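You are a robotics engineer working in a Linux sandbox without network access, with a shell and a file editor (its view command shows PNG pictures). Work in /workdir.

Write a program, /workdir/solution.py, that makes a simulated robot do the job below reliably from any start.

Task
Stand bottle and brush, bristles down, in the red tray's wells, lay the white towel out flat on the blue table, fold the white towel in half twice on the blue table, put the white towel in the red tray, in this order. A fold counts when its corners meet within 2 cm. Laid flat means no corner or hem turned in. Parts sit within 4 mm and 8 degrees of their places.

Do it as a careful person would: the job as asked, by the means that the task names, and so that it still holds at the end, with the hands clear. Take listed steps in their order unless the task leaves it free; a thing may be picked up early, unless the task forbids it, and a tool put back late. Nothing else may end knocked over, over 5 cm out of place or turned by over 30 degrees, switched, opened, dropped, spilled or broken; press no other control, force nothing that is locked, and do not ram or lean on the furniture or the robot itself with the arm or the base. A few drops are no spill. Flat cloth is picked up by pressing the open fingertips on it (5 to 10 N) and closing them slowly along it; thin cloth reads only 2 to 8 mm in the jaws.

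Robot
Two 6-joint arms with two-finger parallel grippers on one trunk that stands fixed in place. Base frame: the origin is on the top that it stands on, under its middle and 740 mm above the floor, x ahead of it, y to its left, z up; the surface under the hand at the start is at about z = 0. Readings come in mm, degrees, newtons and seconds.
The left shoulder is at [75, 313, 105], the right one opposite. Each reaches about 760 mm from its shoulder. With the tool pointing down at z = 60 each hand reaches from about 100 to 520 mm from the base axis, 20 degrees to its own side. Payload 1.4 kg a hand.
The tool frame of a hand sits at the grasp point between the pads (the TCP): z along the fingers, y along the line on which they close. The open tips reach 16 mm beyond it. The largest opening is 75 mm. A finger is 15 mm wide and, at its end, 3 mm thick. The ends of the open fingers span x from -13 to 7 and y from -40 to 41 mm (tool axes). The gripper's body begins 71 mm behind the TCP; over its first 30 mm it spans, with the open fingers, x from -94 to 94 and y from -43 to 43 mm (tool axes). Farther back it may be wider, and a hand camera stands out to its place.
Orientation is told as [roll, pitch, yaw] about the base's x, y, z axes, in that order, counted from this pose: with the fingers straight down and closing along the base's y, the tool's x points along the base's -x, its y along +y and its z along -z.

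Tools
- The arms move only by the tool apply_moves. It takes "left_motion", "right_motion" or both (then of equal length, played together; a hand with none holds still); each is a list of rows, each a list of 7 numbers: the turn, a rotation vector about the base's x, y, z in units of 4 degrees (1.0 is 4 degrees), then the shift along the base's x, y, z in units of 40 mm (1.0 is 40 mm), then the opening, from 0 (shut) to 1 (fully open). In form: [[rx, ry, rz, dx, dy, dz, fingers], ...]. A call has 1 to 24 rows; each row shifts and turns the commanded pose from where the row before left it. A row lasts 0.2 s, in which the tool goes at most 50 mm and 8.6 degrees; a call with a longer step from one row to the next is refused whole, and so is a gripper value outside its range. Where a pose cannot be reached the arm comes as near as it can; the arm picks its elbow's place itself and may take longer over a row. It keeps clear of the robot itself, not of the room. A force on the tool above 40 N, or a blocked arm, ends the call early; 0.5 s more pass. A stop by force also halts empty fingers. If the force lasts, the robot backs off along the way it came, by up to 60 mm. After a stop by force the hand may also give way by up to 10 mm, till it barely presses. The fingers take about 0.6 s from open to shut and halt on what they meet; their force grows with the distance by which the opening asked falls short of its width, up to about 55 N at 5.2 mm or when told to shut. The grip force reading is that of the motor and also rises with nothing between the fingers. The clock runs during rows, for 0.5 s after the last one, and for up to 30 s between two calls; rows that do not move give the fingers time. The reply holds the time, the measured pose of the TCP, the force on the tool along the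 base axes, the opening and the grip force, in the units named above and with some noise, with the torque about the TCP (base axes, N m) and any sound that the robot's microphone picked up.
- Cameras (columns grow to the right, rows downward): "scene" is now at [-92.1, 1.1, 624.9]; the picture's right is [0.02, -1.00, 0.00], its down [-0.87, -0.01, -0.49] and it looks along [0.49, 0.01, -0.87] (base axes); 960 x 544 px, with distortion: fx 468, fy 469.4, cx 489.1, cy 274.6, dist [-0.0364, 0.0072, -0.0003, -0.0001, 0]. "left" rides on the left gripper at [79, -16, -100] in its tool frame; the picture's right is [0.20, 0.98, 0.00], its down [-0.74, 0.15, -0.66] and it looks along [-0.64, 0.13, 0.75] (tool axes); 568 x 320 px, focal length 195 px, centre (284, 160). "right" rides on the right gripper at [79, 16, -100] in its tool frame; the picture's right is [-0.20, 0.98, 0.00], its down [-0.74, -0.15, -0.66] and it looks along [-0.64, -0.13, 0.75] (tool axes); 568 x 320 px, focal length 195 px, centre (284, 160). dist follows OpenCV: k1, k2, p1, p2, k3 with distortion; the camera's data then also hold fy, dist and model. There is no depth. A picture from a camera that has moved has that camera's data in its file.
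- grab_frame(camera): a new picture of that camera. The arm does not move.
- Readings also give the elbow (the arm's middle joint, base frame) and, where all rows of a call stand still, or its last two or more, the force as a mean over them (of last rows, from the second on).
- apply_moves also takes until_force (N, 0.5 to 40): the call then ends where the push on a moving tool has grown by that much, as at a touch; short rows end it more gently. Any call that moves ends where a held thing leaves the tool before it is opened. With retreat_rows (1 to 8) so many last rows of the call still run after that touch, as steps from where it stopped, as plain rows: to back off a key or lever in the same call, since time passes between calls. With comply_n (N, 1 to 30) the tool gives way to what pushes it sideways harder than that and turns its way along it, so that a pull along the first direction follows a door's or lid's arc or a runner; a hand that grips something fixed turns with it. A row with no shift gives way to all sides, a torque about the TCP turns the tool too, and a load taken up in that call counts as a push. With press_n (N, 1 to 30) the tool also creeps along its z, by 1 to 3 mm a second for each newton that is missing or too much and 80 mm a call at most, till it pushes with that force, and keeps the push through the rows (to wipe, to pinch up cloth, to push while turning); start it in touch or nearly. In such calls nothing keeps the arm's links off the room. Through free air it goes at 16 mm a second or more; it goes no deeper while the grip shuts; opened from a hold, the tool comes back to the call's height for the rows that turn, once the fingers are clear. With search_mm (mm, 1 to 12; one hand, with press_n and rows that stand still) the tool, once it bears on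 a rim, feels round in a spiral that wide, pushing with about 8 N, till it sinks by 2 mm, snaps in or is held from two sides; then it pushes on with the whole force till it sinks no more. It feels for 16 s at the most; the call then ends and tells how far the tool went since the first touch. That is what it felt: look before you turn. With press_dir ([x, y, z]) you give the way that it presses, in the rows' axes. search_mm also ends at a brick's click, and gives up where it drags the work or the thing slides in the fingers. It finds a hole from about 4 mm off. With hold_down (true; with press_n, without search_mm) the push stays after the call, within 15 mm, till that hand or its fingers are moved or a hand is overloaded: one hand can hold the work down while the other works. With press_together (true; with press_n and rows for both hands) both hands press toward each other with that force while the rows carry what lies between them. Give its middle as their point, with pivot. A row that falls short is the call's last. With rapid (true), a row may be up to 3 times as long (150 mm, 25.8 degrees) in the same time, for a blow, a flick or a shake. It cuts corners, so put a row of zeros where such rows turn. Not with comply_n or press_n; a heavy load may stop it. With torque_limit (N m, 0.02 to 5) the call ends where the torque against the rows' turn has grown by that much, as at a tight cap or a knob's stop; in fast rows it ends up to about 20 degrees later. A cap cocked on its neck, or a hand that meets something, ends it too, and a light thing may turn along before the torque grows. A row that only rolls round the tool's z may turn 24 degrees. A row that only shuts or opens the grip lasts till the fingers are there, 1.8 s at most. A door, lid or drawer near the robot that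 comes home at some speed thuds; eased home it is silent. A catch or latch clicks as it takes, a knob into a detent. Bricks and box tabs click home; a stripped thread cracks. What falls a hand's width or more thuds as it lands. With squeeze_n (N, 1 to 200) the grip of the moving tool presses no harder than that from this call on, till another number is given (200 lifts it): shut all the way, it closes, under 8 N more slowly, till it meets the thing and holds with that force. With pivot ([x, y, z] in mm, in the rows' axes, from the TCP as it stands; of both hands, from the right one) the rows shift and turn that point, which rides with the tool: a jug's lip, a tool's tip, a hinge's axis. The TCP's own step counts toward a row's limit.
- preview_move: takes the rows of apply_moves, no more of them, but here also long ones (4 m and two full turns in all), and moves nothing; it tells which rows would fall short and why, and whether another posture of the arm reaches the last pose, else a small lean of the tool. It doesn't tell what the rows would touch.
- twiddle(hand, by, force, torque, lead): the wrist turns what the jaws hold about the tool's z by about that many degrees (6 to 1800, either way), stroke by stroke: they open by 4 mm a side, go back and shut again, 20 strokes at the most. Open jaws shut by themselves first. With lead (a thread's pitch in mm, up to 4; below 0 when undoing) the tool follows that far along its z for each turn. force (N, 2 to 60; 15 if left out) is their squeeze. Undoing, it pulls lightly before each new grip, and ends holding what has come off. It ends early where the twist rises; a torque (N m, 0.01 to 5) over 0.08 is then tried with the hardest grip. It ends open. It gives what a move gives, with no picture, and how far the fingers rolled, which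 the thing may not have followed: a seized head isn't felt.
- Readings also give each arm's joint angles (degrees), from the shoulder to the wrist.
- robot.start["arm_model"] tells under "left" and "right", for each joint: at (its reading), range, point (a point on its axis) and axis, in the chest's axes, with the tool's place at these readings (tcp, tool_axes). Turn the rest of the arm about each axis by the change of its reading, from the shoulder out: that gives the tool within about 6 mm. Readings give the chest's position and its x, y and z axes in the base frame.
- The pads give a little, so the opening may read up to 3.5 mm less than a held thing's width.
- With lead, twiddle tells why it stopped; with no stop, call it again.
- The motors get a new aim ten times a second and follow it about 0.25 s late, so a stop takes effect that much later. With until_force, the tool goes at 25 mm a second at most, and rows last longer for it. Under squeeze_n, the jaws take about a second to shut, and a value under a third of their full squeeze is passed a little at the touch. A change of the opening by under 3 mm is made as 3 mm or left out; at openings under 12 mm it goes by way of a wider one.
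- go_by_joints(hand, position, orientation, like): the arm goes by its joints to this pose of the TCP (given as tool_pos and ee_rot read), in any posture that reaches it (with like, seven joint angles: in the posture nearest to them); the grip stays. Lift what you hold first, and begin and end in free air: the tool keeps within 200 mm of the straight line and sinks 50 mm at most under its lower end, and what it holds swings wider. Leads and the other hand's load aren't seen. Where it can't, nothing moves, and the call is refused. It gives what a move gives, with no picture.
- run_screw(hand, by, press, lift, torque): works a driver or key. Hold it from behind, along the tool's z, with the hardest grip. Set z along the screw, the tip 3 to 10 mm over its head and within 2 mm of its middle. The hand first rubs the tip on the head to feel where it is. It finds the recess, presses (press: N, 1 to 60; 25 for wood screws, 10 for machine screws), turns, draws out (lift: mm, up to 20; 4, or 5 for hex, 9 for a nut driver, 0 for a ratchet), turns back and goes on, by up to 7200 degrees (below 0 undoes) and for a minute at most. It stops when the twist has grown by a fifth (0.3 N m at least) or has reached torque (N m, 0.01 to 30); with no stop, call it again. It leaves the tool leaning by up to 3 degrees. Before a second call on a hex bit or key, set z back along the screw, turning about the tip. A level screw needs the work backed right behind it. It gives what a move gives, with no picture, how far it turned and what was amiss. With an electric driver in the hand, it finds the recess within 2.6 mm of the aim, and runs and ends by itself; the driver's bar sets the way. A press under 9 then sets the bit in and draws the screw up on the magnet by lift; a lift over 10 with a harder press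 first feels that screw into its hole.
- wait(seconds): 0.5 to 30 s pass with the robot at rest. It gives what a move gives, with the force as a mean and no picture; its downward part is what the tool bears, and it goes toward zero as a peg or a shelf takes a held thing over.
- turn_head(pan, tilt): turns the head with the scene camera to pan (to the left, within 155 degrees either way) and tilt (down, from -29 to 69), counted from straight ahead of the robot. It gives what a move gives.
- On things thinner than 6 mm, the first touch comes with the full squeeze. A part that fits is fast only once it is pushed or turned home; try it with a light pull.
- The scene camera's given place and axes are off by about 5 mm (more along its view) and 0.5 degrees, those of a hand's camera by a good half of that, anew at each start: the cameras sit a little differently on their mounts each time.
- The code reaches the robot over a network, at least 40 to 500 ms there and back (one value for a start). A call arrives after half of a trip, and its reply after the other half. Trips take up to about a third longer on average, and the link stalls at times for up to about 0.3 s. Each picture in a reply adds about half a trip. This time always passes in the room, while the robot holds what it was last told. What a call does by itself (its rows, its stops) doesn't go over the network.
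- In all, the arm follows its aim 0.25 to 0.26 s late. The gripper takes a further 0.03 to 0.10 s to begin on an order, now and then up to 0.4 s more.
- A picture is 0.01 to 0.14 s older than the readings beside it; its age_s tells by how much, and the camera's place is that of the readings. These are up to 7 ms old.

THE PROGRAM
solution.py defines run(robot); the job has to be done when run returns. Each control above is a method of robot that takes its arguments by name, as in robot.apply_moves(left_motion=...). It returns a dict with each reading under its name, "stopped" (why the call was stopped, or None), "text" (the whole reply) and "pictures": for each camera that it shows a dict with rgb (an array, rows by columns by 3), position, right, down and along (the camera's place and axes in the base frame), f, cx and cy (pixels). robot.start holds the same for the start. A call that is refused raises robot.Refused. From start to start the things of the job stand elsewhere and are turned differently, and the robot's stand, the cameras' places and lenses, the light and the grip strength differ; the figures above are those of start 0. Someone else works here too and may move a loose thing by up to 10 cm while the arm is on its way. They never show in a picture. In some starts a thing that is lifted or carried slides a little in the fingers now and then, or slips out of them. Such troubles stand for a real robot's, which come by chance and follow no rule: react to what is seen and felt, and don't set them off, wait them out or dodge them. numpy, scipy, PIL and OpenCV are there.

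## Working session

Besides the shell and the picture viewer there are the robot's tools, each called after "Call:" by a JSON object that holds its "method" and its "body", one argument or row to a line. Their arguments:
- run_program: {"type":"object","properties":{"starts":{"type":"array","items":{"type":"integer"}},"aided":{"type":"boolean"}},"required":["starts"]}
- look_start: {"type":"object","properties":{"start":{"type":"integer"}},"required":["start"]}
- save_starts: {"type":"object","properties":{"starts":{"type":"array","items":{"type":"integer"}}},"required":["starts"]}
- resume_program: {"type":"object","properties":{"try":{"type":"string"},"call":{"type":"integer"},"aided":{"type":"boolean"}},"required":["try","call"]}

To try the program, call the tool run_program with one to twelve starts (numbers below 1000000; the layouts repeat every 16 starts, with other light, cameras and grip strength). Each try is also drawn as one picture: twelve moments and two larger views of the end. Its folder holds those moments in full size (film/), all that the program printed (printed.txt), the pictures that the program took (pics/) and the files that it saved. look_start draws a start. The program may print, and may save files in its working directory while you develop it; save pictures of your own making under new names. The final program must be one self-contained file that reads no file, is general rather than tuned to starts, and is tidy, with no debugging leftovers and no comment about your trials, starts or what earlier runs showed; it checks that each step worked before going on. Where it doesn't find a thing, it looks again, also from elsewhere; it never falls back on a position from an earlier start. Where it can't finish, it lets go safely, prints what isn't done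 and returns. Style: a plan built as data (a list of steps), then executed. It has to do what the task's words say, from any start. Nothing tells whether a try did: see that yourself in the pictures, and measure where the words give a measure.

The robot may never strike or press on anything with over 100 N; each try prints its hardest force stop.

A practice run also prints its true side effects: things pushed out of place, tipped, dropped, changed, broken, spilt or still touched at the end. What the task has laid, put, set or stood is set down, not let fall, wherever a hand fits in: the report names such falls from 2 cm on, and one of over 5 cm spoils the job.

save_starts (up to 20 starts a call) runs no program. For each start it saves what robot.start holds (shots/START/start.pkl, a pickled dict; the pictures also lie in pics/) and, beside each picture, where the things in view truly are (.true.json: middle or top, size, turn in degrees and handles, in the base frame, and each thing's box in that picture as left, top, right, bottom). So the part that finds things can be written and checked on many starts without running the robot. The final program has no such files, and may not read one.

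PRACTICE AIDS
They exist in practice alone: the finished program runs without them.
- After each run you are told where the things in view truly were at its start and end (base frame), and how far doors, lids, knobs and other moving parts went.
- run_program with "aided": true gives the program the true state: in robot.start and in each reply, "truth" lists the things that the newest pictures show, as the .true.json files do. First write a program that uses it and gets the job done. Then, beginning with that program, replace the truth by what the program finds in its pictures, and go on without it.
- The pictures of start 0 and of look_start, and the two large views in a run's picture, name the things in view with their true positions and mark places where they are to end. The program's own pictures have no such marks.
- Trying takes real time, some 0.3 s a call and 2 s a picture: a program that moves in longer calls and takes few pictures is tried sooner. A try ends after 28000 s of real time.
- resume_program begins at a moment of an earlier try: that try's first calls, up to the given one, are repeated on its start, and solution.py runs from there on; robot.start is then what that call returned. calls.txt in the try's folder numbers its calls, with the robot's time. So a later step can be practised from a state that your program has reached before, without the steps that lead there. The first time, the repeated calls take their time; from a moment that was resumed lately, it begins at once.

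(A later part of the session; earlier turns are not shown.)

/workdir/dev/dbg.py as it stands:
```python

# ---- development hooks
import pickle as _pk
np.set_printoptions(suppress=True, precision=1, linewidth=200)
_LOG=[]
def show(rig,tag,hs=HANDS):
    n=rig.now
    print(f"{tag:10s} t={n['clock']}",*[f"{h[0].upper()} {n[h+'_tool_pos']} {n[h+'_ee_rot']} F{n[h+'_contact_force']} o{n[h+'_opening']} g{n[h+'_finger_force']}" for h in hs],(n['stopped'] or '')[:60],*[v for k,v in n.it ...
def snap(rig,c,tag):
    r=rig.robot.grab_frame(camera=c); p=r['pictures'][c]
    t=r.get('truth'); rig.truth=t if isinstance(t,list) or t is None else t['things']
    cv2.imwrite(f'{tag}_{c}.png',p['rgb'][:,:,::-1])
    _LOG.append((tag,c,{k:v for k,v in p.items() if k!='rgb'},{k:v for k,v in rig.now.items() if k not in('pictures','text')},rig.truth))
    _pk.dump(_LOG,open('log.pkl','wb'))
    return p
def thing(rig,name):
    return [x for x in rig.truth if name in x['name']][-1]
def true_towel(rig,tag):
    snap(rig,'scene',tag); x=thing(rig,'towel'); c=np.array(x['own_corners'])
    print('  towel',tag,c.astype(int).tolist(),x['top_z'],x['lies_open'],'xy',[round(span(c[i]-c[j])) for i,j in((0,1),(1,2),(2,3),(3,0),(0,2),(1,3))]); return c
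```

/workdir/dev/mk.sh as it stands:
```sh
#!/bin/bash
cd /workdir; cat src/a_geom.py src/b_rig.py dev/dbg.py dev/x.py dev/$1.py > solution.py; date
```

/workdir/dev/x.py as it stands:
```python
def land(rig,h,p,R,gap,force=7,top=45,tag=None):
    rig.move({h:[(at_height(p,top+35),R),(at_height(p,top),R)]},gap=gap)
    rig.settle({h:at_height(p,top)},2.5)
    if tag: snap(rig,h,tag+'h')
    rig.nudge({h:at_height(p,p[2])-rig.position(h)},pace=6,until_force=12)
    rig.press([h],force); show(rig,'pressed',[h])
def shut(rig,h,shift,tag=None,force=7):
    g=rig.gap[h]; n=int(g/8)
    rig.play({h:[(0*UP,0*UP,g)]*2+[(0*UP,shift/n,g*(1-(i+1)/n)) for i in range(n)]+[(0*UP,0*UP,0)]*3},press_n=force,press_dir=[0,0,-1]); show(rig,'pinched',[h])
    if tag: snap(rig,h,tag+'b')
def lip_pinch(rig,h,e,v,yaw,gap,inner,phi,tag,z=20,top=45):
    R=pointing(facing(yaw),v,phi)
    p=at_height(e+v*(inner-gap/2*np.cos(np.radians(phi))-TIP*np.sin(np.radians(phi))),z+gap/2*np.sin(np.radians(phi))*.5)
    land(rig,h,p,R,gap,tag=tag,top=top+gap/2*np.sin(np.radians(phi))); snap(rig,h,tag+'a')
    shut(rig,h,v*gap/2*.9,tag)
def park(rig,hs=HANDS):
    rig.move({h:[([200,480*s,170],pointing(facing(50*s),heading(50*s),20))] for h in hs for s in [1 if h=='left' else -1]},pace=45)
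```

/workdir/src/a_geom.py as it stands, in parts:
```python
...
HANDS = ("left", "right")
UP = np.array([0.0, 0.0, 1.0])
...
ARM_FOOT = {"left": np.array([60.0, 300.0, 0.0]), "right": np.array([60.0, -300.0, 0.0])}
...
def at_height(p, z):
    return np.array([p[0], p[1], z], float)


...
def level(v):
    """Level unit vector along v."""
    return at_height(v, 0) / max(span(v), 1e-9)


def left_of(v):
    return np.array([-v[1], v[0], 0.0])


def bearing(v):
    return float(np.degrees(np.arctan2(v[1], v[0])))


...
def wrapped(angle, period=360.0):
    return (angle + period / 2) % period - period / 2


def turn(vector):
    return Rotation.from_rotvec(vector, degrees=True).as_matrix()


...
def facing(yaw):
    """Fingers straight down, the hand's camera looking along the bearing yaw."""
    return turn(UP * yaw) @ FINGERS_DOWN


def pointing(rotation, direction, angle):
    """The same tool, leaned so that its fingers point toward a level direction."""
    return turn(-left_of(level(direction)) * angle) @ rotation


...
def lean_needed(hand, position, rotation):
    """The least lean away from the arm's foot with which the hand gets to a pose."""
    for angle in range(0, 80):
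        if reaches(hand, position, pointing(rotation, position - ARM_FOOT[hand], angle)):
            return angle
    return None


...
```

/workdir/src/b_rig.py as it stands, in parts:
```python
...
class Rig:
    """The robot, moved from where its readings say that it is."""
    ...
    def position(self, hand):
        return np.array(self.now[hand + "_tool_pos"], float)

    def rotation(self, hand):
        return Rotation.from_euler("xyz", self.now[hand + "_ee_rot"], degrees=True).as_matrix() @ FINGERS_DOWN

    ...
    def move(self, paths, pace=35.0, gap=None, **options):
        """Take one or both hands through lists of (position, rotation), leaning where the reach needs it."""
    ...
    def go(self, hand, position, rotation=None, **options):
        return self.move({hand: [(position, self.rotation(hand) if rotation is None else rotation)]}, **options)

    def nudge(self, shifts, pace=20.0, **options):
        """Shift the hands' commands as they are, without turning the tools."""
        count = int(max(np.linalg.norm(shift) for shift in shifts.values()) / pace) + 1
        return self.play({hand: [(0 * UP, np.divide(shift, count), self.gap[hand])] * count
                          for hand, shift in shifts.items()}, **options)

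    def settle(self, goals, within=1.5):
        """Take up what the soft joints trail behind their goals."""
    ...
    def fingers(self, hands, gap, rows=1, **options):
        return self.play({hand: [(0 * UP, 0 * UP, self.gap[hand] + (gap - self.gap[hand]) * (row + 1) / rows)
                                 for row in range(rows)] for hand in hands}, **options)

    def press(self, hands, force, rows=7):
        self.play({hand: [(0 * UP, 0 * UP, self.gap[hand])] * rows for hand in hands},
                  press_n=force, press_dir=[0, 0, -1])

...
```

View /tmp/a.png

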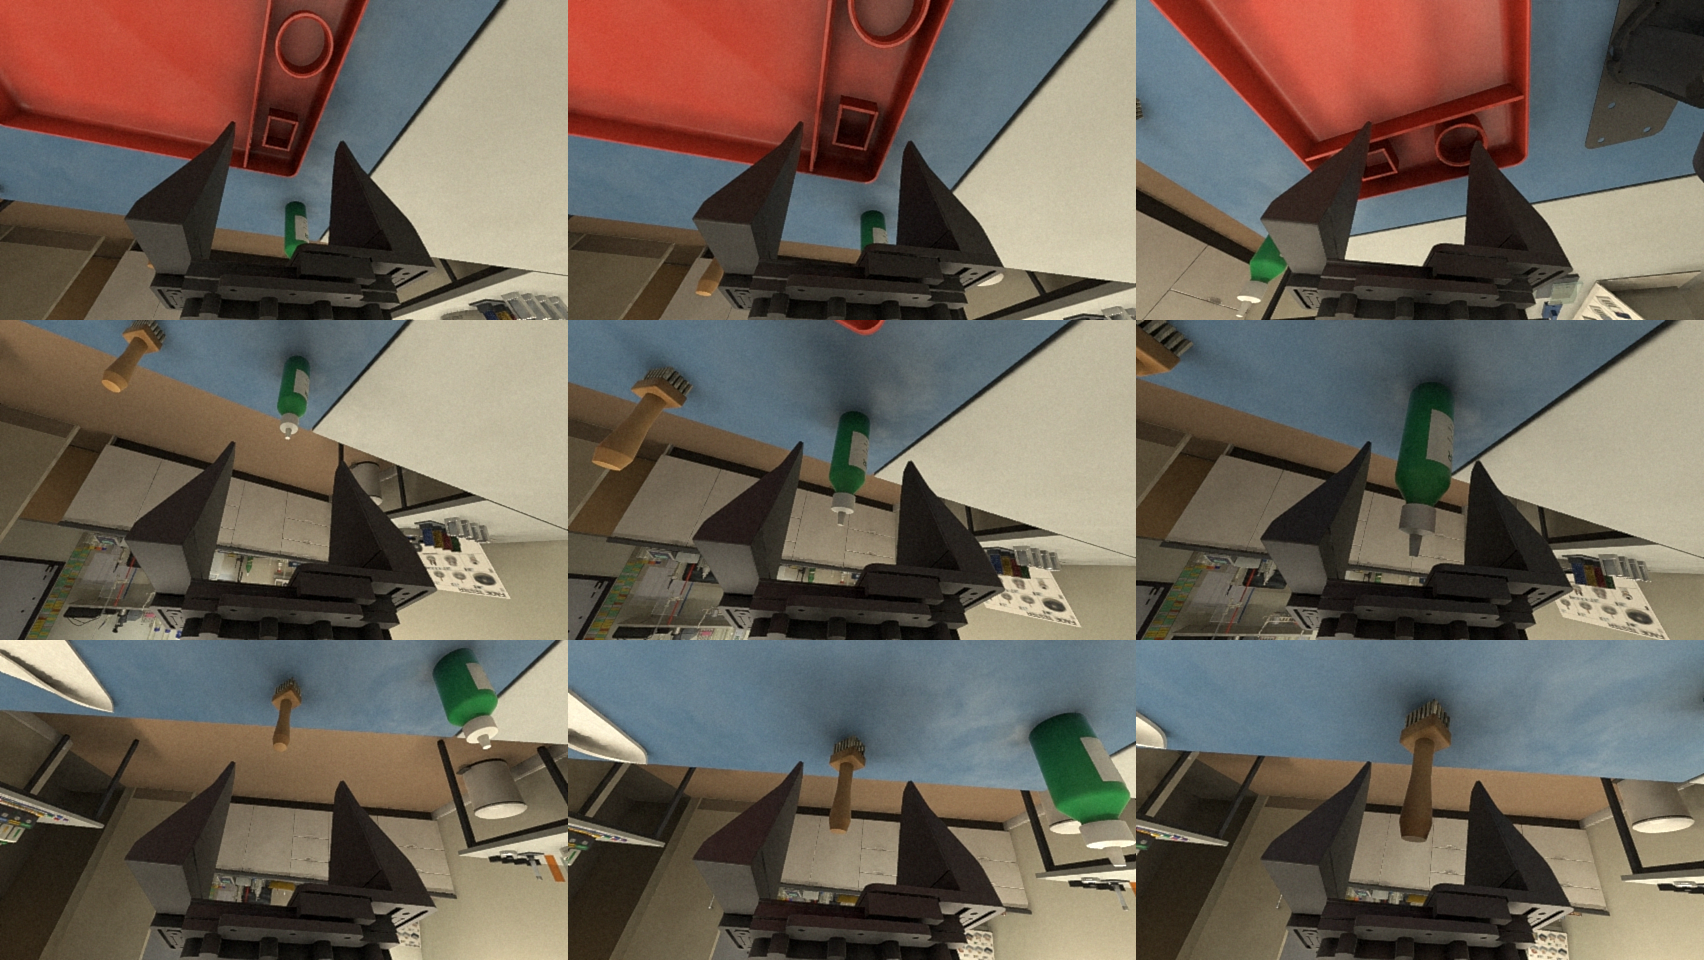

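```bash
cd /workdir; cat > dev/e15.py <<'E'
def run(robot):
    rig=Rig(robot); h='left'
    rig.now=robot.turn_head(pan=0,tilt=55)
    rig.nudge({k:UP*50 for k in HANDS}); park(rig); snap(rig,'scene','00')
    tr=np.array(thing(rig,'red tray')['centre'],float)
    T={n:thing(rig,n) for n in('bottle','brush')}
    for k,(n,gz,well) in enumerate([('bottle',58,[-44.8,131,0]),('brush',88,[44.9,131,0])]):
        p=at_height(T[n]['centre'],gz); d=level(p-ARM_FOOT[h]); yaw=bearing(d)
        lean=lean_needed(h,p+UP*45,facing(yaw))
        R=pointing(facing(yaw),d,lean)
        pre=p-R[:,2]*85
        rig.move({h:[(at_height(rig.position(h),200),rig.rotation(h)),(at_height(pre-d*20,200),R),(pre,R)]},gap=75); rig.settle({h:pre},2.5); snap(rig,h,f'{k}1'); show(rig,'pre',[h])
        try: q=at_height(thing(rig,n)['centre'],gz); print('moved',q-p); p=q
        except IndexError: print('not in view')
        rig.go(h,p,R,pace=20); rig.settle({h:p}); snap(rig,h,f'{k}2'); show(rig,'at',[h])
        rig.fingers([h],0,1,squeeze_n=30); rig.fingers([h],0,3); show(rig,'shut',[h]); snap(rig,h,f'{k}3')
        x=thing(rig,n); print(x)
        g=rig.position(h); Rg=rig.rotation(h)
        dy=0 if n=='bottle' else wrapped(90-x['yaw'],180)
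        if n=='bottle': dy=wrapped(20-yaw)
        if abs(dy+yaw)<35 and n=='brush': print('yaw near 0',dy+yaw,lean)
        Rp=turn(UP*dy)@Rg
        w=at_height(tr+well,0); goal=w+turn(UP*dy)@(g-at_height(x['centre'],0))
        rig.move({h:[(g+UP*55,Rg),(goal+UP*55,Rp),(goal+UP*40,Rp)]},pace=30); rig.settle({h:goal+UP*40}); snap(rig,h,f'{k}4'); show(rig,'over',[h])
        x=thing(rig,n); print(x,'well',w)
        e=at_height(w-np.array(x['centre']),0); goal=rig.position(h)+e-UP*(x['foot_top_z'][0]-4)
        rig.settle({h:goal+UP*30},1.); snap(rig,h,f'{k}5'); show(rig,'over',[h]); print(thing(rig,n))
        rig.nudge({h:-UP*12},pace=5); show(rig,'in',[h]); rig.press([h],5,10); show(rig,'pressed',[h]); snap(rig,h,f'{k}6'); print(thing(rig,n))
        rig.fingers([h],55 if n=='bottle' else 40,2); show(rig,'open',[h])
        rig.go(h,rig.position(h)-rig.rotation(h)[:,2]*90,pace=20); snap(rig,h,f'{k}7'); print(thing(rig,n))
    rig.go(h,at_height(rig.position(h),200)); park(rig,[h]); c=true_towel(rig,'20')
    w=level(c[3]-c[2]); u=left_of(w)
    rig.move({h:[([300,300,200],facing(0)),([250,50,150],facing(0)),(at_height(c[2]+u*13+w*28,50),facing(bearing(u)))]},gap=44); snap(rig,h,'21'); show(rig,'c2',[h])
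    u=level(c[1]-c[2]); rig.move({h:[([250,50,150],facing(0)),([300,300,200],facing(0))]})
    rig.move({'right':[([400,-300,150],facing(0)),(at_height(c[1]-u*24-left_of(u)*27,60),facing(bearing(u)))]},gap=44); snap(rig,'right','22'); show(rig,'c1',['right'])
E
bash dev/mk.sh e15
```

```text
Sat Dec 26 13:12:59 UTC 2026
```

Call:
{"method": "run_program", "body": {
  "starts": [1,2,4,5,6,7],
  "aided": true
}}

```text
start 1: the program ran to its end; ended at 78 s after 64 calls; force stops 0; side effects: none; picture: runs/021_start1/film.png
truly, at the start (base frame, mm): green spotter bottle middle [452.0, 267.0, 62.0], turned 42.0 degrees; tamping brush middle [479.0, 104.0, 53.0], turned 165.0 degrees; white towel middle [327.0, -183.0, 9.0], its own corners [[318.0, -276.0, 9.0], [557.0, -104.0, 18.0], [245.0, -23.0, 3.0], [141.0, -293.0, 3.0]], 67% lying open; blue table top [265.0, 10.0, 0.0], turned -90.0 degrees; red tray top [265.0, 168.0, 4.0], turned 90.0 degrees; red tray middle [265.0, 200.0, 18.0], turned 90.0 degrees; red carpet disc middle [291.0, -570.0, 24.0], turned 90.0 degrees; blue carpet disc middle [237.0, -570.0, 24.0], turned 90.0 degrees; disc stand middle [210.0, -570.0, 9.0], turned 90.0 degrees; green carpet disc middle [183.0, -570.0, 24.0], turned 90.0 degrees; clear press plate middle [255.0, 830.0, 20.0], turned 90.0 degrees; clear press plate middle [165.0, 830.0, 20.0], turned 90.0 degrees; plate board middle [165.0, 830.0, 9.0], turned 90.0 degrees; collecting vial middle [300.0, -665.0, 28.0], turned 90.0 degrees; yellow carpet disc middle [129.0, -570.0, 24.0], turned 90.0 degrees; clear press plate middle [75.0, 830.0, 20.0], turned 90.0 degrees
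truly, at the end (base frame, mm): green spotter bottle middle [221.0, 332.0, 66.0], turned 66.0 degrees; tamping brush middle [343.0, 331.0, 37.0], turned 92.0 degrees; white towel middle [327.0, -183.0, 9.0], its own corners [[318.0, -276.0, 9.0], [557.0, -104.0, 18.0], [245.0, -23.0, 3.0], [141.0, -293.0, 3.0]], 67% lying open; blue table top [265.0, 10.0, 0.0], turned -90.0 degrees; red tray top [265.0, 168.0, 4.0], turned 90.0 degrees; red tray middle [265.0, 200.0, 18.0], turned 90.0 degrees
g25.9 
{'name': 'green spotter bottle', 'centre': [222.0, 331.0, 98.0], 'size': [38.0, 38.0, 124.0], 'yaw': 66.0, 'tilt': 3, 'foot_top_z': [35.0, 161.0]}
in         t=26.8 L [222.8, 326.0, 88.3] [-0.6, -0.5, 19.7] F[2.2, 0.2, 3.1] o36.7 g26.4 
pressed    t=29.4 L [223.1, 325.9, 66.4] [-0.8, -0.7, 19.8] F[0.4, -0.3, 6.4] o36.7 g25.7 
{'name': 'green spotter bottle', 'centre': [220.0, 329.0, 67.0], 'size': [38.0, 38.0, 124.0], 'yaw': 66.0, 'tilt': 3, 'foot_top_z': [4.0, 130.0]}
open       t=30.8 L [222.9, 326.3, 63.4] [-0.7, -0.9, 19.8] F[0.7, 0.1, 3.2] o54.8 g0.2 
{'name': 'green spotter bottle', 'centre': [221.0, 332.0, 66.0], 'size': [38.0, 38.0, 124.0], 'yaw': 66.0, 'tilt': 0, 'foot_top_z': [4.0, 128.0]}
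pre        t=37.6 L [460.6, 111.7, 171.1] [0.1, -17.9, -25.0] F[1.4, 0.3, 1.5] o74.8 g0.0 
moved [0. 0. 0.]
at         t=42.6 L [479.2, 103.3, 90.3] [0.3, -14.8, -25.2] F[-7.8, 3.2, -2.7] o74.8 g0.0 
shut       t=47.0 L [479.1, 103.5, 89.8] [0.3, -14.6, -25.1] F[-4.5, 2.7, 0.6] o19.8 g28.6 
{'name': 'tamping brush', 'centre': [479.0, 105.0, 53.0], 'size': [26.0, 34.0, 106.0], 'yaw': 165.0, 'tilt': 1, 'foot_top_z': [0.0, 107.0]}
over       t=51.4 L [309.1, 330.2, 128.7] [0.4, -14.1, -100.2] F[1.7, -0.2, 1.2] o19.8 g28.0 
{'name': 'tamping brush', 'centre': [311.0, 334.0, 93.0], 'size': [26.0, 34.0, 106.0], 'yaw': 88.0, 'tilt': 5, 'foot_top_z': [39.0, 148.0]} well [309.9 331.    0. ]
over       t=53.2 L [307.1, 327.2, 123.4] [0.1, -14.2, -100.3] F[1.0, 2.0, -1.1] o19.8 g27.6 
{'name': 'tamping brush', 'centre': [309.0, 332.0, 88.0], 'size': [26.0, 34.0, 106.0], 'yaw': 88.0, 'tilt': 5, 'foot_top_z': [33.0, 143.0]}
in         t=54.6 L [306.8, 327.2, 113.3] [0.1, -14.2, -100.3] F[2.8, 0.7, 0.4] o19.8 g28.6 
pressed    t=57.2 L [306.6, 327.4, 111.7] [0.8, -14.0, -100.4] F[1.1, 0.5, 6.6] o19.8 g28.2 
{'name': 'tamping brush', 'centre': [308.0, 332.0, 77.0], 'size': [26.0, 34.0, 106.0], 'yaw': 89.0, 'tilt': 5, 'foot_top_z': [22.0, 131.0]}
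open       t=58.4 L [305.9, 326.7, 107.2] [0.5, -14.1, -100.3] F[0.7, 1.1, 0.8] o39.6 g0.2 
{'name': 'tamping brush', 'centre': [343.0, 331.0, 37.0], 'size': [26.0, 34.0, 106.0], 'yaw': 92.0, 'tilt': 71, 'foot_top_z': [3.0, 72.0]}
  towel 20 [[318, -276, 9], [557, -104, 18], [245, -23, 3], [141, -293, 3]] 42.0 0.67 xy [294, 322, 289, 178, 263, 457]
c2         t=71.2 L [247.5, -46.0, 54.0] [0.5, 0.2, -19.7] F[-4.0, 6.0, -2.2] o43.6 g0.0 
c1         t=77.9 R [527.0, -128.8, 68.1] [8.0, -11.5, -15.3] F[1.9, -0.5, 1.7] o44.0 g0.1

start 2: the program ran to its end; ended at 90 s after 62 calls; force stops 0; side effects: none; picture: runs/021_start2/film.png
truly, at the start (base frame, mm): green spotter bottle middle [456.0, 115.0, 62.0], turned 118.0 degrees; tamping brush middle [476.0, 297.0, 53.0], turned 25.0 degrees; white towel middle [354.0, -200.0, 9.0], its own corners [[397.0, -282.0, 9.0], [503.0, -8.0, 18.0], [198.0, -110.0, 3.0], [258.0, -394.0, 3.0]], 67% lying open; blue table top [265.0, 10.0, 0.0], turned -90.0 degrees; red tray top [265.0, 168.0, 4.0], turned 90.0 degrees; red tray middle [265.0, 200.0, 18.0], turned 90.0 degrees; red carpet disc middle [291.0, -570.0, 24.0], turned 90.0 degrees; blue carpet disc middle [237.0, -570.0, 24.0], turned 90.0 degrees; disc stand middle [210.0, -570.0, 9.0], turned 90.0 degrees; green carpet disc middle [183.0, -570.0, 24.0], turned 90.0 degrees; collecting vial middle [300.0, -665.0, 28.0], turned 90.0 degrees; yellow carpet disc middle [129.0, -570.0, 24.0], turned 90.0 degrees; collecting vial middle [248.0, -665.0, 28.0], turned 90.0 degrees; collecting vial middle [196.0, -665.0, 28.0], turned 90.0 degrees
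truly, at the end (base frame, mm): green spotter bottle middle [219.0, 331.0, 66.0], turned 165.0 degrees; tamping brush middle [311.0, 330.0, 57.0], turned 90.0 degrees; white towel middle [354.0, -200.0, 9.0], its own corners [[397.0, -282.0, 9.0], [503.0, -8.0, 18.0], [198.0, -110.0, 3.0], [258.0, -394.0, 3.0]], 67% lying open; blue table top [265.0, 10.0, 0.0], turned -90.0 degrees; red tray top [265.0, 168.0, 4.0], turned 90.0 degrees; red tray middle [265.0, 200.0, 18.0], turned 90.0 degrees
0.2, -0.1] o36.9 g30.0 
{'name': 'green spotter bottle', 'centre': [219.0, 330.0, 96.0], 'size': [38.0, 38.0, 124.0], 'yaw': 165.0, 'tilt': 2, 'foot_top_z': [33.0, 159.0]}
in         t=32.9 L [225.9, 327.8, 83.1] [-0.4, -6.0, 19.7] F[0.4, 0.6, 0.4] o36.9 g30.0 
pressed    t=35.8 L [225.8, 327.7, 64.4] [-0.4, -6.0, 19.7] F[0.4, 1.0, 4.5] o36.9 g30.3 
{'name': 'green spotter bottle', 'centre': [221.0, 330.0, 67.0], 'size': [38.0, 38.0, 124.0], 'yaw': 165.0, 'tilt': 2, 'foot_top_z': [4.0, 129.0]}
open       t=37.6 L [226.2, 327.8, 64.4] [-0.5, -6.2, 19.8] F[0.7, 0.2, 6.2] o54.9 g0.1 
{'name': 'green spotter bottle', 'centre': [219.0, 331.0, 66.0], 'size': [38.0, 38.0, 124.0], 'yaw': 165.0, 'tilt': 0, 'foot_top_z': [4.0, 128.0]}
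pre        t=44.0 L [466.1, 297.1, 173.2] [0.1, -13.1, -0.1] F[-3.6, -0.5, -1.5] o74.9 g0.1 
moved [0. 0. 0.]
at         t=50.4 L [476.3, 296.8, 89.6] [0.2, -8.1, -0.5] F[-3.2, -0.4, -2.0] o74.9 g0.1 
shut       t=55.6 L [476.4, 296.5, 91.6] [0.1, -8.2, -0.8] F[0.1, 0.7, 1.0] o20.4 g30.1 
{'name': 'tamping brush', 'centre': [476.0, 297.0, 53.0], 'size': [26.0, 34.0, 106.0], 'yaw': 25.0, 'tilt': 0, 'foot_top_z': [0.0, 106.0]}
over       t=60.6 L [310.3, 330.1, 131.6] [0.0, -7.8, 63.7] F[1.9, -0.9, 1.5] o20.4 g30.4 
{'name': 'tamping brush', 'centre': [310.0, 330.0, 93.0], 'size': [26.0, 34.0, 106.0], 'yaw': 89.0, 'tilt': 4, 'foot_top_z': [39.0, 147.0]} well [309.9 331.    0. ]
over       t=63.0 L [309.8, 331.7, 126.4] [0.0, -7.8, 64.0] F[1.4, 0.1, 0.9] o20.4 g30.3 
{'name': 'tamping brush', 'centre': [310.0, 331.0, 88.0], 'size': [26.0, 34.0, 106.0], 'yaw': 89.0, 'tilt': 4, 'foot_top_z': [33.0, 142.0]}
in         t=65.0 L [309.8, 331.8, 115.0] [-0.1, -7.9, 64.0] F[1.8, 0.3, 0.8] o20.4 g30.5 
pressed    t=67.8 L [310.3, 332.6, 95.9] [-0.6, -8.4, 64.1] F[2.3, 0.5, 5.1] o20.4 g30.4 
{'name': 'tamping brush', 'centre': [310.0, 332.0, 58.0], 'size': [26.0, 34.0, 106.0], 'yaw': 89.0, 'tilt': 3, 'foot_top_z': [4.0, 112.0]}
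open       t=69.7 L [309.4, 332.5, 94.1] [-0.4, -8.5, 64.0] F[0.5, -0.2, 1.5] o40.1 g0.0 
{'name': 'tamping brush', 'centre': [311.0, 330.0, 57.0], 'size': [26.0, 34.0, 106.0], 'yaw': 90.0, 'tilt': 0, 'foot_top_z': [4.0, 110.0]}
  towel 20 [[397, -282, 9], [503, -8, 18], [198, -110, 3], [258, -394, 3]] 42.0 0.67 xy [294, 322, 290, 179, 263, 457]
c2         t=80.8 L [215.8, -130.4, 51.4] [-0.6, 0.4, 11.5] F[-1.5, 3.9, -0.2] o44.2 g0.0 
c1         t=89.2 R [490.0, -43.4, 69.3] [3.5, -15.8, 17.9] F[-4.0, -2.9, 0.3] o44.0 g0.0

start 4: the program ran to its end; ended at 79 s after 68 calls; force stops 0; side effects: none; picture: runs/021_start4/film.png
truly, at the start (base frame, mm): green spotter bottle middle [413.0, 335.0, 62.0], turned -110.0 degrees; tamping brush middle [459.0, 2.0, 53.0], turned 8.0 degrees; white towel middle [270.0, -149.0, 9.0], its own corners [[302.0, -236.0, 9.0], [442.0, 22.0, 19.0], [127.0, -39.0, 3.0], [149.0, -328.0, 3.0]], 67% lying open; blue table top [265.0, 10.0, 0.0], turned -90.0 degrees; red tray top [265.0, 168.0, 4.0], turned 90.0 degrees; red tray middle [265.0, 200.0, 18.0], turned 90.0 degrees; red carpet disc middle [291.0, -570.0, 24.0], turned 90.0 degrees; blue carpet disc middle [237.0, -570.0, 24.0], turned 90.0 degrees; disc stand middle [210.0, -570.0, 9.0], turned 90.0 degrees; green carpet disc middle [183.0, -570.0, 24.0], turned 90.0 degrees; clear press plate middle [255.0, 830.0, 20.0], turned 90.0 degrees; clear press plate middle [165.0, 830.0, 20.0], turned 90.0 degrees; plate board middle [165.0, 830.0, 9.0], turned 90.0 degrees; collecting vial middle [300.0, -665.0, 28.0], turned 90.0 degrees; yellow carpet disc middle [129.0, -570.0, 24.0], turned 90.0 degrees; collecting vial middle [248.0, -665.0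, 28.0], turned 90.0 degrees
truly, at the end (base frame, mm): green spotter bottle middle [177.0, 317.0, 52.0], turned -73.0 degrees; tamping brush middle [278.0, 331.0, 48.0], turned 91.0 degrees; white towel middle [270.0, -149.0, 9.0], its own corners [[302.0, -236.0, 9.0], [443.0, 21.0, 18.0], [127.0, -39.0, 3.0], [149.0, -328.0, 3.0]], 67% lying open; blue table top [265.0, 10.0, 0.0], turned -90.0 degrees; red tray top [263.0, 168.0, 4.0], turned 91.0 degrees; red tray middle [263.0, 200.0, 18.0], turned 91.0 degrees
 o36.9 g29.1 
{'name': 'green spotter bottle', 'centre': [220.0, 331.0, 100.0], 'size': [38.0, 38.0, 124.0], 'yaw': -99.0, 'tilt': 11, 'foot_top_z': [34.0, 165.0]}
in         t=26.1 L [221.4, 329.2, 93.4] [-0.8, 0.0, 19.4] F[0.7, 1.0, 1.7] o36.9 g28.8 
pressed    t=28.8 L [221.2, 329.2, 93.1] [-0.8, 0.0, 19.4] F[0.7, 1.3, 5.7] o36.9 g29.0 
{'name': 'green spotter bottle', 'centre': [219.0, 330.0, 91.0], 'size': [38.0, 38.0, 124.0], 'yaw': -99.0, 'tilt': 11, 'foot_top_z': [25.0, 157.0]}
open       t=30.1 L [221.6, 329.5, 92.1] [-0.8, -0.1, 19.5] F[0.6, 1.0, 2.2] o54.9 g0.2 
{'name': 'green spotter bottle', 'centre': [177.0, 322.0, 63.0], 'size': [38.0, 38.0, 124.0], 'yaw': -84.0, 'tilt': 61, 'foot_top_z': [12.0, 113.0]}
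pre        t=38.7 L [432.8, 21.3, 164.1] [0.2, -23.6, -36.3] F[2.0, -0.8, 1.2] o74.7 g0.1 
moved [0. 0. 0.]
at         t=43.9 L [459.1, 2.4, 86.3] [0.2, -23.4, -36.8] F[-0.2, 0.0, -0.1] o74.7 g0.0 
shut       t=48.1 L [456.7, 2.5, 85.1] [-0.2, -22.9, -37.2] F[-2.9, 1.4, -0.7] o19.2 g30.1 
{'name': 'tamping brush', 'centre': [460.0, 2.0, 53.0], 'size': [26.0, 34.0, 106.0], 'yaw': 8.0, 'tilt': 0, 'foot_top_z': [0.0, 106.0]}
over       t=52.8 L [308.6, 327.6, 123.7] [0.1, -22.4, 44.3] F[1.8, -0.3, 0.8] o19.2 g29.7 
{'name': 'tamping brush', 'centre': [309.0, 330.0, 93.0], 'size': [26.0, 34.0, 106.0], 'yaw': 89.0, 'tilt': 2, 'foot_top_z': [40.0, 147.0]} well [309.9 331.    0. ]
over       t=56.3 L [308.9, 328.7, 116.6] [0.1, -22.5, 44.6] F[0.4, -1.1, -1.0] o19.2 g28.9 
{'name': 'tamping brush', 'centre': [309.0, 331.0, 86.0], 'size': [26.0, 34.0, 106.0], 'yaw': 89.0, 'tilt': 2, 'foot_top_z': [33.0, 140.0]}
in         t=57.7 L [310.2, 328.8, 108.3] [-0.2, -22.8, 44.7] F[1.3, -0.9, 1.0] o19.2 g29.6 
pressed    t=60.3 L [312.2, 329.2, 107.0] [-0.8, -23.6, 44.9] F[1.5, -2.0, 6.4] o19.2 g29.2 
{'name': 'tamping brush', 'centre': [312.0, 331.0, 77.0], 'size': [26.0, 34.0, 106.0], 'yaw': 89.0, 'tilt': 1, 'foot_top_z': [24.0, 130.0]}
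open       t=61.7 L [311.1, 329.4, 104.5] [-0.4, -23.3, 44.8] F[0.1, -0.4, 2.6] o39.9 g0.0 
{'name': 'tamping brush', 'centre': [278.0, 331.0, 48.0], 'size': [26.0, 34.0, 106.0], 'yaw': 91.0, 'tilt': 59, 'foot_top_z': [6.0, 91.0]}
  towel 20 [[302, -236, 9], [443, 21, 18], [127, -39, 3], [149, -328, 3]] 42.0 0.67 xy [293, 322, 290, 179, 264, 456]
c2         t=71.3 L [142.2, -59.6, 50.3] [-0.1, 0.6, 3.9] F[-0.5, 3.8, -0.7] o43.8 g0.1 
c1         t=79.0 R [424.1, -13.8, 62.8] [2.7, -4.8, 10.6] F[-6.8, -5.2, -2.4] o44.1 g0.0

start 5: the program ran to its end; ended at 85 s after 69 calls; force stops 0; side effects: none; picture: runs/021_start5/film.png
truly, at the start (base frame, mm): green spotter bottle middle [493.0, -15.0, 62.0], turned -85.0 degrees; tamping brush middle [527.0, 221.0, 53.0], turned -32.0 degrees; white towel middle [319.0, -284.0, 9.0], its own corners [[321.0, -377.0, 9.0], [538.0, -178.0, 18.0], [219.0, -135.0, 3.0], [147.0, -416.0, 3.0]], 67% lying open; blue table top [265.0, -40.0, 0.0], turned -90.0 degrees; red tray top [265.0, 118.0, 4.0], turned 90.0 degrees; red tray middle [265.0, 150.0, 18.0], turned 90.0 degrees; red carpet disc middle [291.0, -620.0, 24.0], turned 90.0 degrees; blue carpet disc middle [237.0, -620.0, 24.0], turned 90.0 degrees; disc stand middle [210.0, -620.0, 9.0], turned 90.0 degrees; green carpet disc middle [183.0, -620.0, 24.0], turned 90.0 degrees; yellow carpet disc middle [129.0, -620.0, 24.0], turned 90.0 degrees; collecting vial middle [300.0, -715.0, 28.0], turned 90.0 degrees
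truly, at the end (base frame, mm): green spotter bottle middle [221.0, 282.0, 66.0], turned -27.0 degrees; tamping brush middle [310.0, 281.0, 57.0], turned -90.0 degrees; white towel middle [319.0, -284.0, 9.0], its own corners [[321.0, -377.0, 9.0], [538.0, -178.0, 18.0], [219.0, -135.0, 3.0], [147.0, -416.0, 3.0]], 67% lying open; blue table top [265.0, -40.0, 0.0], turned -90.0 degrees; red tray top [265.0, 118.0, 4.0], turned 90.0 degrees; red tray middle [265.0, 150.0, 18.0], turned 90.0 degrees
een spotter bottle', 'centre': [221.0, 280.0, 98.0], 'size': [38.0, 38.0, 124.0], 'yaw': -27.0, 'tilt': 3, 'foot_top_z': [34.0, 161.0]}
in         t=29.8 L [220.7, 276.5, 82.1] [-0.2, -25.4, 19.5] F[0.5, -0.6, 0.3] o36.7 g25.9 
pressed    t=32.4 L [220.3, 276.9, 62.4] [-0.4, -25.6, 19.7] F[-0.6, -0.7, 6.3] o36.7 g26.1 
{'name': 'green spotter bottle', 'centre': [221.0, 280.0, 67.0], 'size': [38.0, 38.0, 124.0], 'yaw': -27.0, 'tilt': 2, 'foot_top_z': [4.0, 130.0]}
open       t=33.8 L [223.7, 275.9, 61.5] [-0.9, -26.2, 19.8] F[-0.4, 0.4, 3.1] o54.6 g0.1 
{'name': 'green spotter bottle', 'centre': [221.0, 282.0, 66.0], 'size': [38.0, 38.0, 124.0], 'yaw': -27.0, 'tilt': 0, 'foot_top_z': [4.0, 128.0]}
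pre        t=41.4 L [502.7, 225.4, 168.2] [-0.2, -18.5, -9.1] F[-4.7, -0.1, -3.1] o74.9 g0.1 
moved [0. 0. 0.]
at         t=46.6 L [525.8, 221.3, 86.1] [0.0, -17.5, -9.5] F[-4.7, 0.8, -1.6] o74.9 g0.1 
shut       t=51.0 L [526.2, 221.0, 88.2] [0.1, -17.5, -9.8] F[2.0, -0.8, 1.7] o19.5 g29.1 
{'name': 'tamping brush', 'centre': [527.0, 220.0, 53.0], 'size': [26.0, 34.0, 106.0], 'yaw': -32.0, 'tilt': 2, 'foot_top_z': [0.0, 107.0]}
over       t=56.8 L [310.4, 281.5, 129.4] [-0.6, -16.8, -67.4] F[-0.2, 0.6, -1.0] o19.5 g28.0 
{'name': 'tamping brush', 'centre': [310.0, 287.0, 95.0], 'size': [26.0, 34.0, 106.0], 'yaw': -93.0, 'tilt': 4, 'foot_top_z': [41.0, 149.0]} well [309.9 281.    0. ]
over       t=60.3 L [309.2, 275.4, 121.0] [-0.6, -17.0, -67.4] F[0.6, 1.7, -1.7] o19.5 g28.3 
{'name': 'tamping brush', 'centre': [309.0, 281.0, 87.0], 'size': [26.0, 34.0, 106.0], 'yaw': -93.0, 'tilt': 4, 'foot_top_z': [32.0, 141.0]}
in         t=61.9 L [311.4, 275.1, 114.5] [-0.1, -17.2, -67.6] F[2.5, 0.6, 0.4] o19.5 g27.6 
pressed    t=64.5 L [311.3, 274.8, 109.6] [0.4, -17.6, -67.5] F[2.7, 0.0, 6.4] o19.5 g28.9 
{'name': 'tamping brush', 'centre': [311.0, 280.0, 76.0], 'size': [26.0, 34.0, 106.0], 'yaw': -92.0, 'tilt': 5, 'foot_top_z': [22.0, 130.0]}
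open       t=65.9 L [309.6, 275.4, 105.9] [0.1, -17.5, -67.6] F[-1.0, -0.6, 0.9] o40.2 g0.0 
{'name': 'tamping brush', 'centre': [310.0, 281.0, 57.0], 'size': [26.0, 34.0, 106.0], 'yaw': -90.0, 'tilt': 0, 'foot_top_z': [4.0, 110.0]}
  towel 20 [[321, -377, 9], [538, -178, 18], [219, -135, 3], [147, -416, 3]] 42.0 0.67 xy [294, 322, 290, 178, 263, 458]
c2         t=78.1 L [227.0, -158.2, 55.2] [-6.1, -4.4, -12.7] F[-3.4, 7.3, -1.2] o44.5 g0.1 
c1         t=85.2 R [508.4, -204.5, 64.2] [1.9, -5.3, -7.5] F[-7.3, -2.1, -2.4] o44.1 g0.1

start 6: the program ran to its end; ended at 101 s after 66 calls; force stops 0; side effects: none; picture: runs/021_start6/film.png
truly, at the start (base frame, mm): green spotter bottle middle [431.0, 157.0, 62.0], turned 112.0 degrees; tamping brush middle [498.0, 232.0, 53.0], turned -131.0 degrees; white towel middle [336.0, -199.0, 9.0], its own corners [[324.0, -291.0, 9.0], [569.0, -129.0, 18.0], [260.0, -36.0, 3.0], [146.0, -302.0, 3.0]], 67% lying open; blue table top [265.0, 10.0, 0.0], turned -90.0 degrees; red tray top [265.0, 168.0, 4.0], turned 90.0 degrees; red tray middle [265.0, 200.0, 18.0], turned 90.0 degrees; red carpet disc middle [291.0, -570.0, 24.0], turned 90.0 degrees; blue carpet disc middle [237.0, -570.0, 24.0], turned 90.0 degrees; disc stand middle [210.0, -570.0, 9.0], turned 90.0 degrees; green carpet disc middle [183.0, -570.0, 24.0], turned 90.0 degrees; collecting vial middle [300.0, -665.0, 28.0], turned 90.0 degrees; yellow carpet disc middle [129.0, -570.0, 24.0], turned 90.0 degrees; collecting vial middle [248.0, -665.0, 28.0], turned 90.0 degrees; collecting vial middle [196.0, -665.0, 28.0], turned 90.0 degrees
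truly, at the end (base frame, mm): green spotter bottle middle [220.0, 331.0, 66.0], turned 144.0 degrees; tamping brush middle [311.0, 330.0, 57.0], turned -90.0 degrees; white towel middle [336.0, -199.0, 9.0], its own corners [[324.0, -291.0, 9.0], [569.0, -129.0, 18.0], [260.0, -36.0, 3.0], [146.0, -302.0, 3.0]], 67% lying open; blue table top [265.0, 10.0, 0.0], turned -90.0 degrees; red tray top [265.0, 168.0, 4.0], turned 90.0 degrees; red tray middle [265.0, 200.0, 18.0], turned 90.0 degrees
'centre': [220.0, 330.0, 100.0], 'size': [38.0, 38.0, 124.0], 'yaw': 157.0, 'tilt': 12, 'foot_top_z': [34.0, 166.0]}
in         t=35.2 L [221.7, 335.0, 86.9] [0.0, -1.1, 19.7] F[-0.2, 0.4, 1.1] o44.2 g26.5 
pressed    t=38.1 L [221.3, 334.9, 84.9] [-0.1, -1.0, 19.7] F[1.3, -0.2, 6.8] o44.2 g26.9 
{'name': 'green spotter bottle', 'centre': [223.0, 331.0, 91.0], 'size': [38.0, 38.0, 124.0], 'yaw': 157.0, 'tilt': 12, 'foot_top_z': [25.0, 157.0]}
open       t=40.3 L [221.0, 333.7, 82.2] [-0.4, -0.9, 19.7] F[0.3, -0.5, 2.0] o55.0 g0.2 
{'name': 'green spotter bottle', 'centre': [220.0, 331.0, 66.0], 'size': [38.0, 38.0, 124.0], 'yaw': 144.0, 'tilt': 0, 'foot_top_z': [4.0, 128.0]}
pre        t=47.4 L [482.0, 234.5, 170.9] [-0.2, -15.9, -8.8] F[3.3, 0.1, 1.8] o74.9 g0.0 
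moved [0. 0. 0.]
at         t=53.4 L [498.0, 231.9, 87.2] [-0.2, -12.2, -8.8] F[-3.9, 1.4, -1.3] o74.9 g0.1 
shut       t=58.9 L [499.7, 232.1, 87.6] [-0.2, -12.3, -8.8] F[-1.3, 0.4, 0.4] o19.5 g25.7 
{'name': 'tamping brush', 'centre': [499.0, 233.0, 53.0], 'size': [26.0, 34.0, 106.0], 'yaw': -131.0, 'tilt': 1, 'foot_top_z': [0.0, 107.0]}
yaw near 0 32.17521579089098 12
over       t=67.2 L [312.1, 330.9, 129.0] [-0.2, -11.9, 31.6] F[0.8, 0.4, 0.6] o19.5 g26.0 
{'name': 'tamping brush', 'centre': [313.0, 329.0, 95.0], 'size': [26.0, 34.0, 106.0], 'yaw': -90.0, 'tilt': 2, 'foot_top_z': [42.0, 149.0]} well [309.9 331.    0. ]
over       t=72.6 L [309.6, 333.5, 121.8] [0.1, -11.5, 31.7] F[-1.3, -0.6, -2.5] o19.5 g26.2 
{'name': 'tamping brush', 'centre': [310.0, 332.0, 88.0], 'size': [26.0, 34.0, 106.0], 'yaw': -90.0, 'tilt': 2, 'foot_top_z': [35.0, 142.0]}
in         t=74.7 L [311.0, 333.8, 115.3] [-0.1, -11.8, 31.8] F[0.6, -0.2, 0.4] o19.5 g26.3 
pressed    t=77.6 L [310.0, 333.7, 90.2] [-0.1, -12.0, 31.7] F[0.5, 0.0, 6.5] o19.5 g25.9 
{'name': 'tamping brush', 'centre': [311.0, 332.0, 57.0], 'size': [26.0, 34.0, 106.0], 'yaw': -90.0, 'tilt': 1, 'foot_top_z': [4.0, 111.0]}
open       t=79.7 L [310.7, 334.2, 85.9] [-0.3, -12.3, 31.8] F[0.1, -1.1, 1.6] o40.0 g0.1 
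{'name': 'tamping brush', 'centre': [311.0, 330.0, 57.0], 'size': [26.0, 34.0, 106.0], 'yaw': -90.0, 'tilt': 0, 'foot_top_z': [4.0, 110.0]}
  towel 20 [[324, -291, 9], [569, -129, 18], [260, -36, 3], [146, -302, 3]] 42.0 0.67 xy [294, 323, 289, 178, 263, 457]
c2         t=91.8 L [260.4, -63.2, 49.4] [-0.5, 0.2, -22.7] F[-0.7, 0.3, -0.5] o44.2 g0.1 
c1         t=99.9 R [538.1, -153.0, 68.5] [7.3, -11.5, -16.9] F[0.1, -0.7, 0.6] o44.2 g0.2

start 7: the program ran to its end; ended at 84 s after 63 calls; force stops 0; side effects: none; picture: runs/021_start7/film.png
truly, at the start (base frame, mm): green spotter bottle middle [450.0, 3.0, 62.0], turned 151.0 degrees; tamping brush middle [516.0, 230.0, 53.0], turned -33.0 degrees; white towel middle [265.0, -324.0, 9.0], its own corners [[280.0, -415.0, 9.0], [468.0, -189.0, 18.0], [146.0, -188.0, 3.0], [112.0, -476.0, 3.0]], 67% lying open; blue table top [265.0, -90.0, 0.0], turned -90.0 degrees; red tray top [265.0, 68.0, 4.0], turned 90.0 degrees; red tray middle [265.0, 100.0, 18.0], turned 90.0 degrees; red carpet disc middle [291.0, -670.0, 24.0], turned 90.0 degrees; blue carpet disc middle [237.0, -670.0, 24.0], turned 90.0 degrees; disc stand middle [210.0, -670.0, 9.0], turned 90.0 degrees; green carpet disc middle [183.0, -670.0, 24.0], turned 90.0 degrees
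truly, at the end (base frame, mm): green spotter bottle middle [220.0, 231.0, 66.0], turned -153.0 degrees; tamping brush middle [310.0, 230.0, 57.0], turned -90.0 degrees; white towel middle [265.0, -324.0, 9.0], its own corners [[280.0, -415.0, 9.0], [468.0, -189.0, 18.0], [146.0, -188.0, 3.0], [112.0, -476.0, 3.0]], 67% lying open; blue table top [265.0, -90.0, 0.0], turned -90.0 degrees; red tray top [265.0, 68.0, 4.0], turned 90.0 degrees; red tray middle [265.0, 100.0, 18.0], turned 90.0 degrees
me': 'green spotter bottle', 'centre': [220.0, 231.0, 99.0], 'size': [38.0, 38.0, 124.0], 'yaw': -150.0, 'tilt': 13, 'foot_top_z': [34.0, 164.0]}
in         t=30.3 L [217.0, 229.7, 80.8] [-0.1, -15.6, 19.4] F[0.5, 0.3, 4.7] o45.2 g25.8 
pressed    t=33.0 L [217.2, 229.7, 80.7] [-0.2, -15.6, 19.5] F[-0.4, -1.4, 5.3] o45.2 g26.1 
{'name': 'green spotter bottle', 'centre': [221.0, 231.0, 91.0], 'size': [38.0, 38.0, 124.0], 'yaw': -150.0, 'tilt': 13, 'foot_top_z': [26.0, 156.0]}
open       t=34.3 L [218.4, 229.0, 77.4] [-0.6, -15.9, 19.6] F[0.8, -0.5, 1.4] o55.2 g0.2 
{'name': 'green spotter bottle', 'centre': [220.0, 231.0, 66.0], 'size': [38.0, 38.0, 124.0], 'yaw': -153.0, 'tilt': 0, 'foot_top_z': [4.0, 128.0]}
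pre        t=41.1 L [494.9, 232.8, 171.6] [0.1, -17.9, -8.3] F[0.4, -0.7, 1.2] o75.2 g0.0 
moved [0. 0. 0.]
at         t=43.1 L [516.1, 230.1, 88.3] [0.2, -15.7, -8.7] F[2.6, -0.2, 1.3] o75.2 g0.0 
shut       t=47.7 L [515.9, 230.4, 84.1] [0.2, -15.1, -8.7] F[-2.5, 0.3, 0.4] o19.2 g31.9 
{'name': 'tamping brush', 'centre': [516.0, 230.0, 53.0], 'size': [26.0, 34.0, 106.0], 'yaw': -33.0, 'tilt': 1, 'foot_top_z': [0.0, 106.0]}
over       t=52.8 L [310.5, 230.7, 124.6] [0.1, -14.4, -65.9] F[3.2, -0.7, -0.1] o19.2 g31.5 
{'name': 'tamping brush', 'centre': [308.0, 232.0, 94.0], 'size': [26.0, 34.0, 106.0], 'yaw': -89.0, 'tilt': 1, 'foot_top_z': [40.0, 147.0]} well [309.9 231.    0. ]
over       t=55.7 L [312.3, 230.2, 118.4] [0.4, -14.6, -66.0] F[-1.7, 1.0, -0.4] o19.2 g31.2 
{'name': 'tamping brush', 'centre': [310.0, 231.0, 88.0], 'size': [26.0, 34.0, 106.0], 'yaw': -90.0, 'tilt': 1, 'foot_top_z': [35.0, 141.0]}
in         t=57.3 L [312.7, 229.3, 107.0] [0.4, -14.6, -66.1] F[1.0, 0.2, 0.8] o19.2 g31.7 
pressed    t=60.0 L [313.2, 229.2, 87.2] [0.4, -14.6, -66.1] F[1.5, -0.4, 7.5] o19.2 g32.0 
{'name': 'tamping brush', 'centre': [311.0, 231.0, 57.0], 'size': [26.0, 34.0, 106.0], 'yaw': -90.0, 'tilt': 1, 'foot_top_z': [4.0, 111.0]}
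open       t=61.9 L [313.2, 229.4, 87.7] [0.4, -14.6, -66.1] F[0.1, 1.0, 1.8] o39.6 g0.1 
{'name': 'tamping brush', 'centre': [310.0, 230.0, 57.0], 'size': [26.0, 34.0, 106.0], 'yaw': -90.0, 'tilt': 0, 'foot_top_z': [4.0, 110.0]}
  towel 20 [[280, -415, 9], [468, -189, 18], [146, -188, 3], [112, -476, 3]] 42.0 0.67 xy [294, 322, 290, 179, 264, 457]
c2         t=75.8 L [158.5, -212.8, 54.1] [-11.5, -3.9, -5.3] F[1.4, -2.3, 1.0] o43.6 g0.0 
c1         t=83.2 R [441.7, -218.7, 61.7] [0.0, -0.5, 0.2] F[-1.7, -0.2, 0.1] o44.0 g0.1
```

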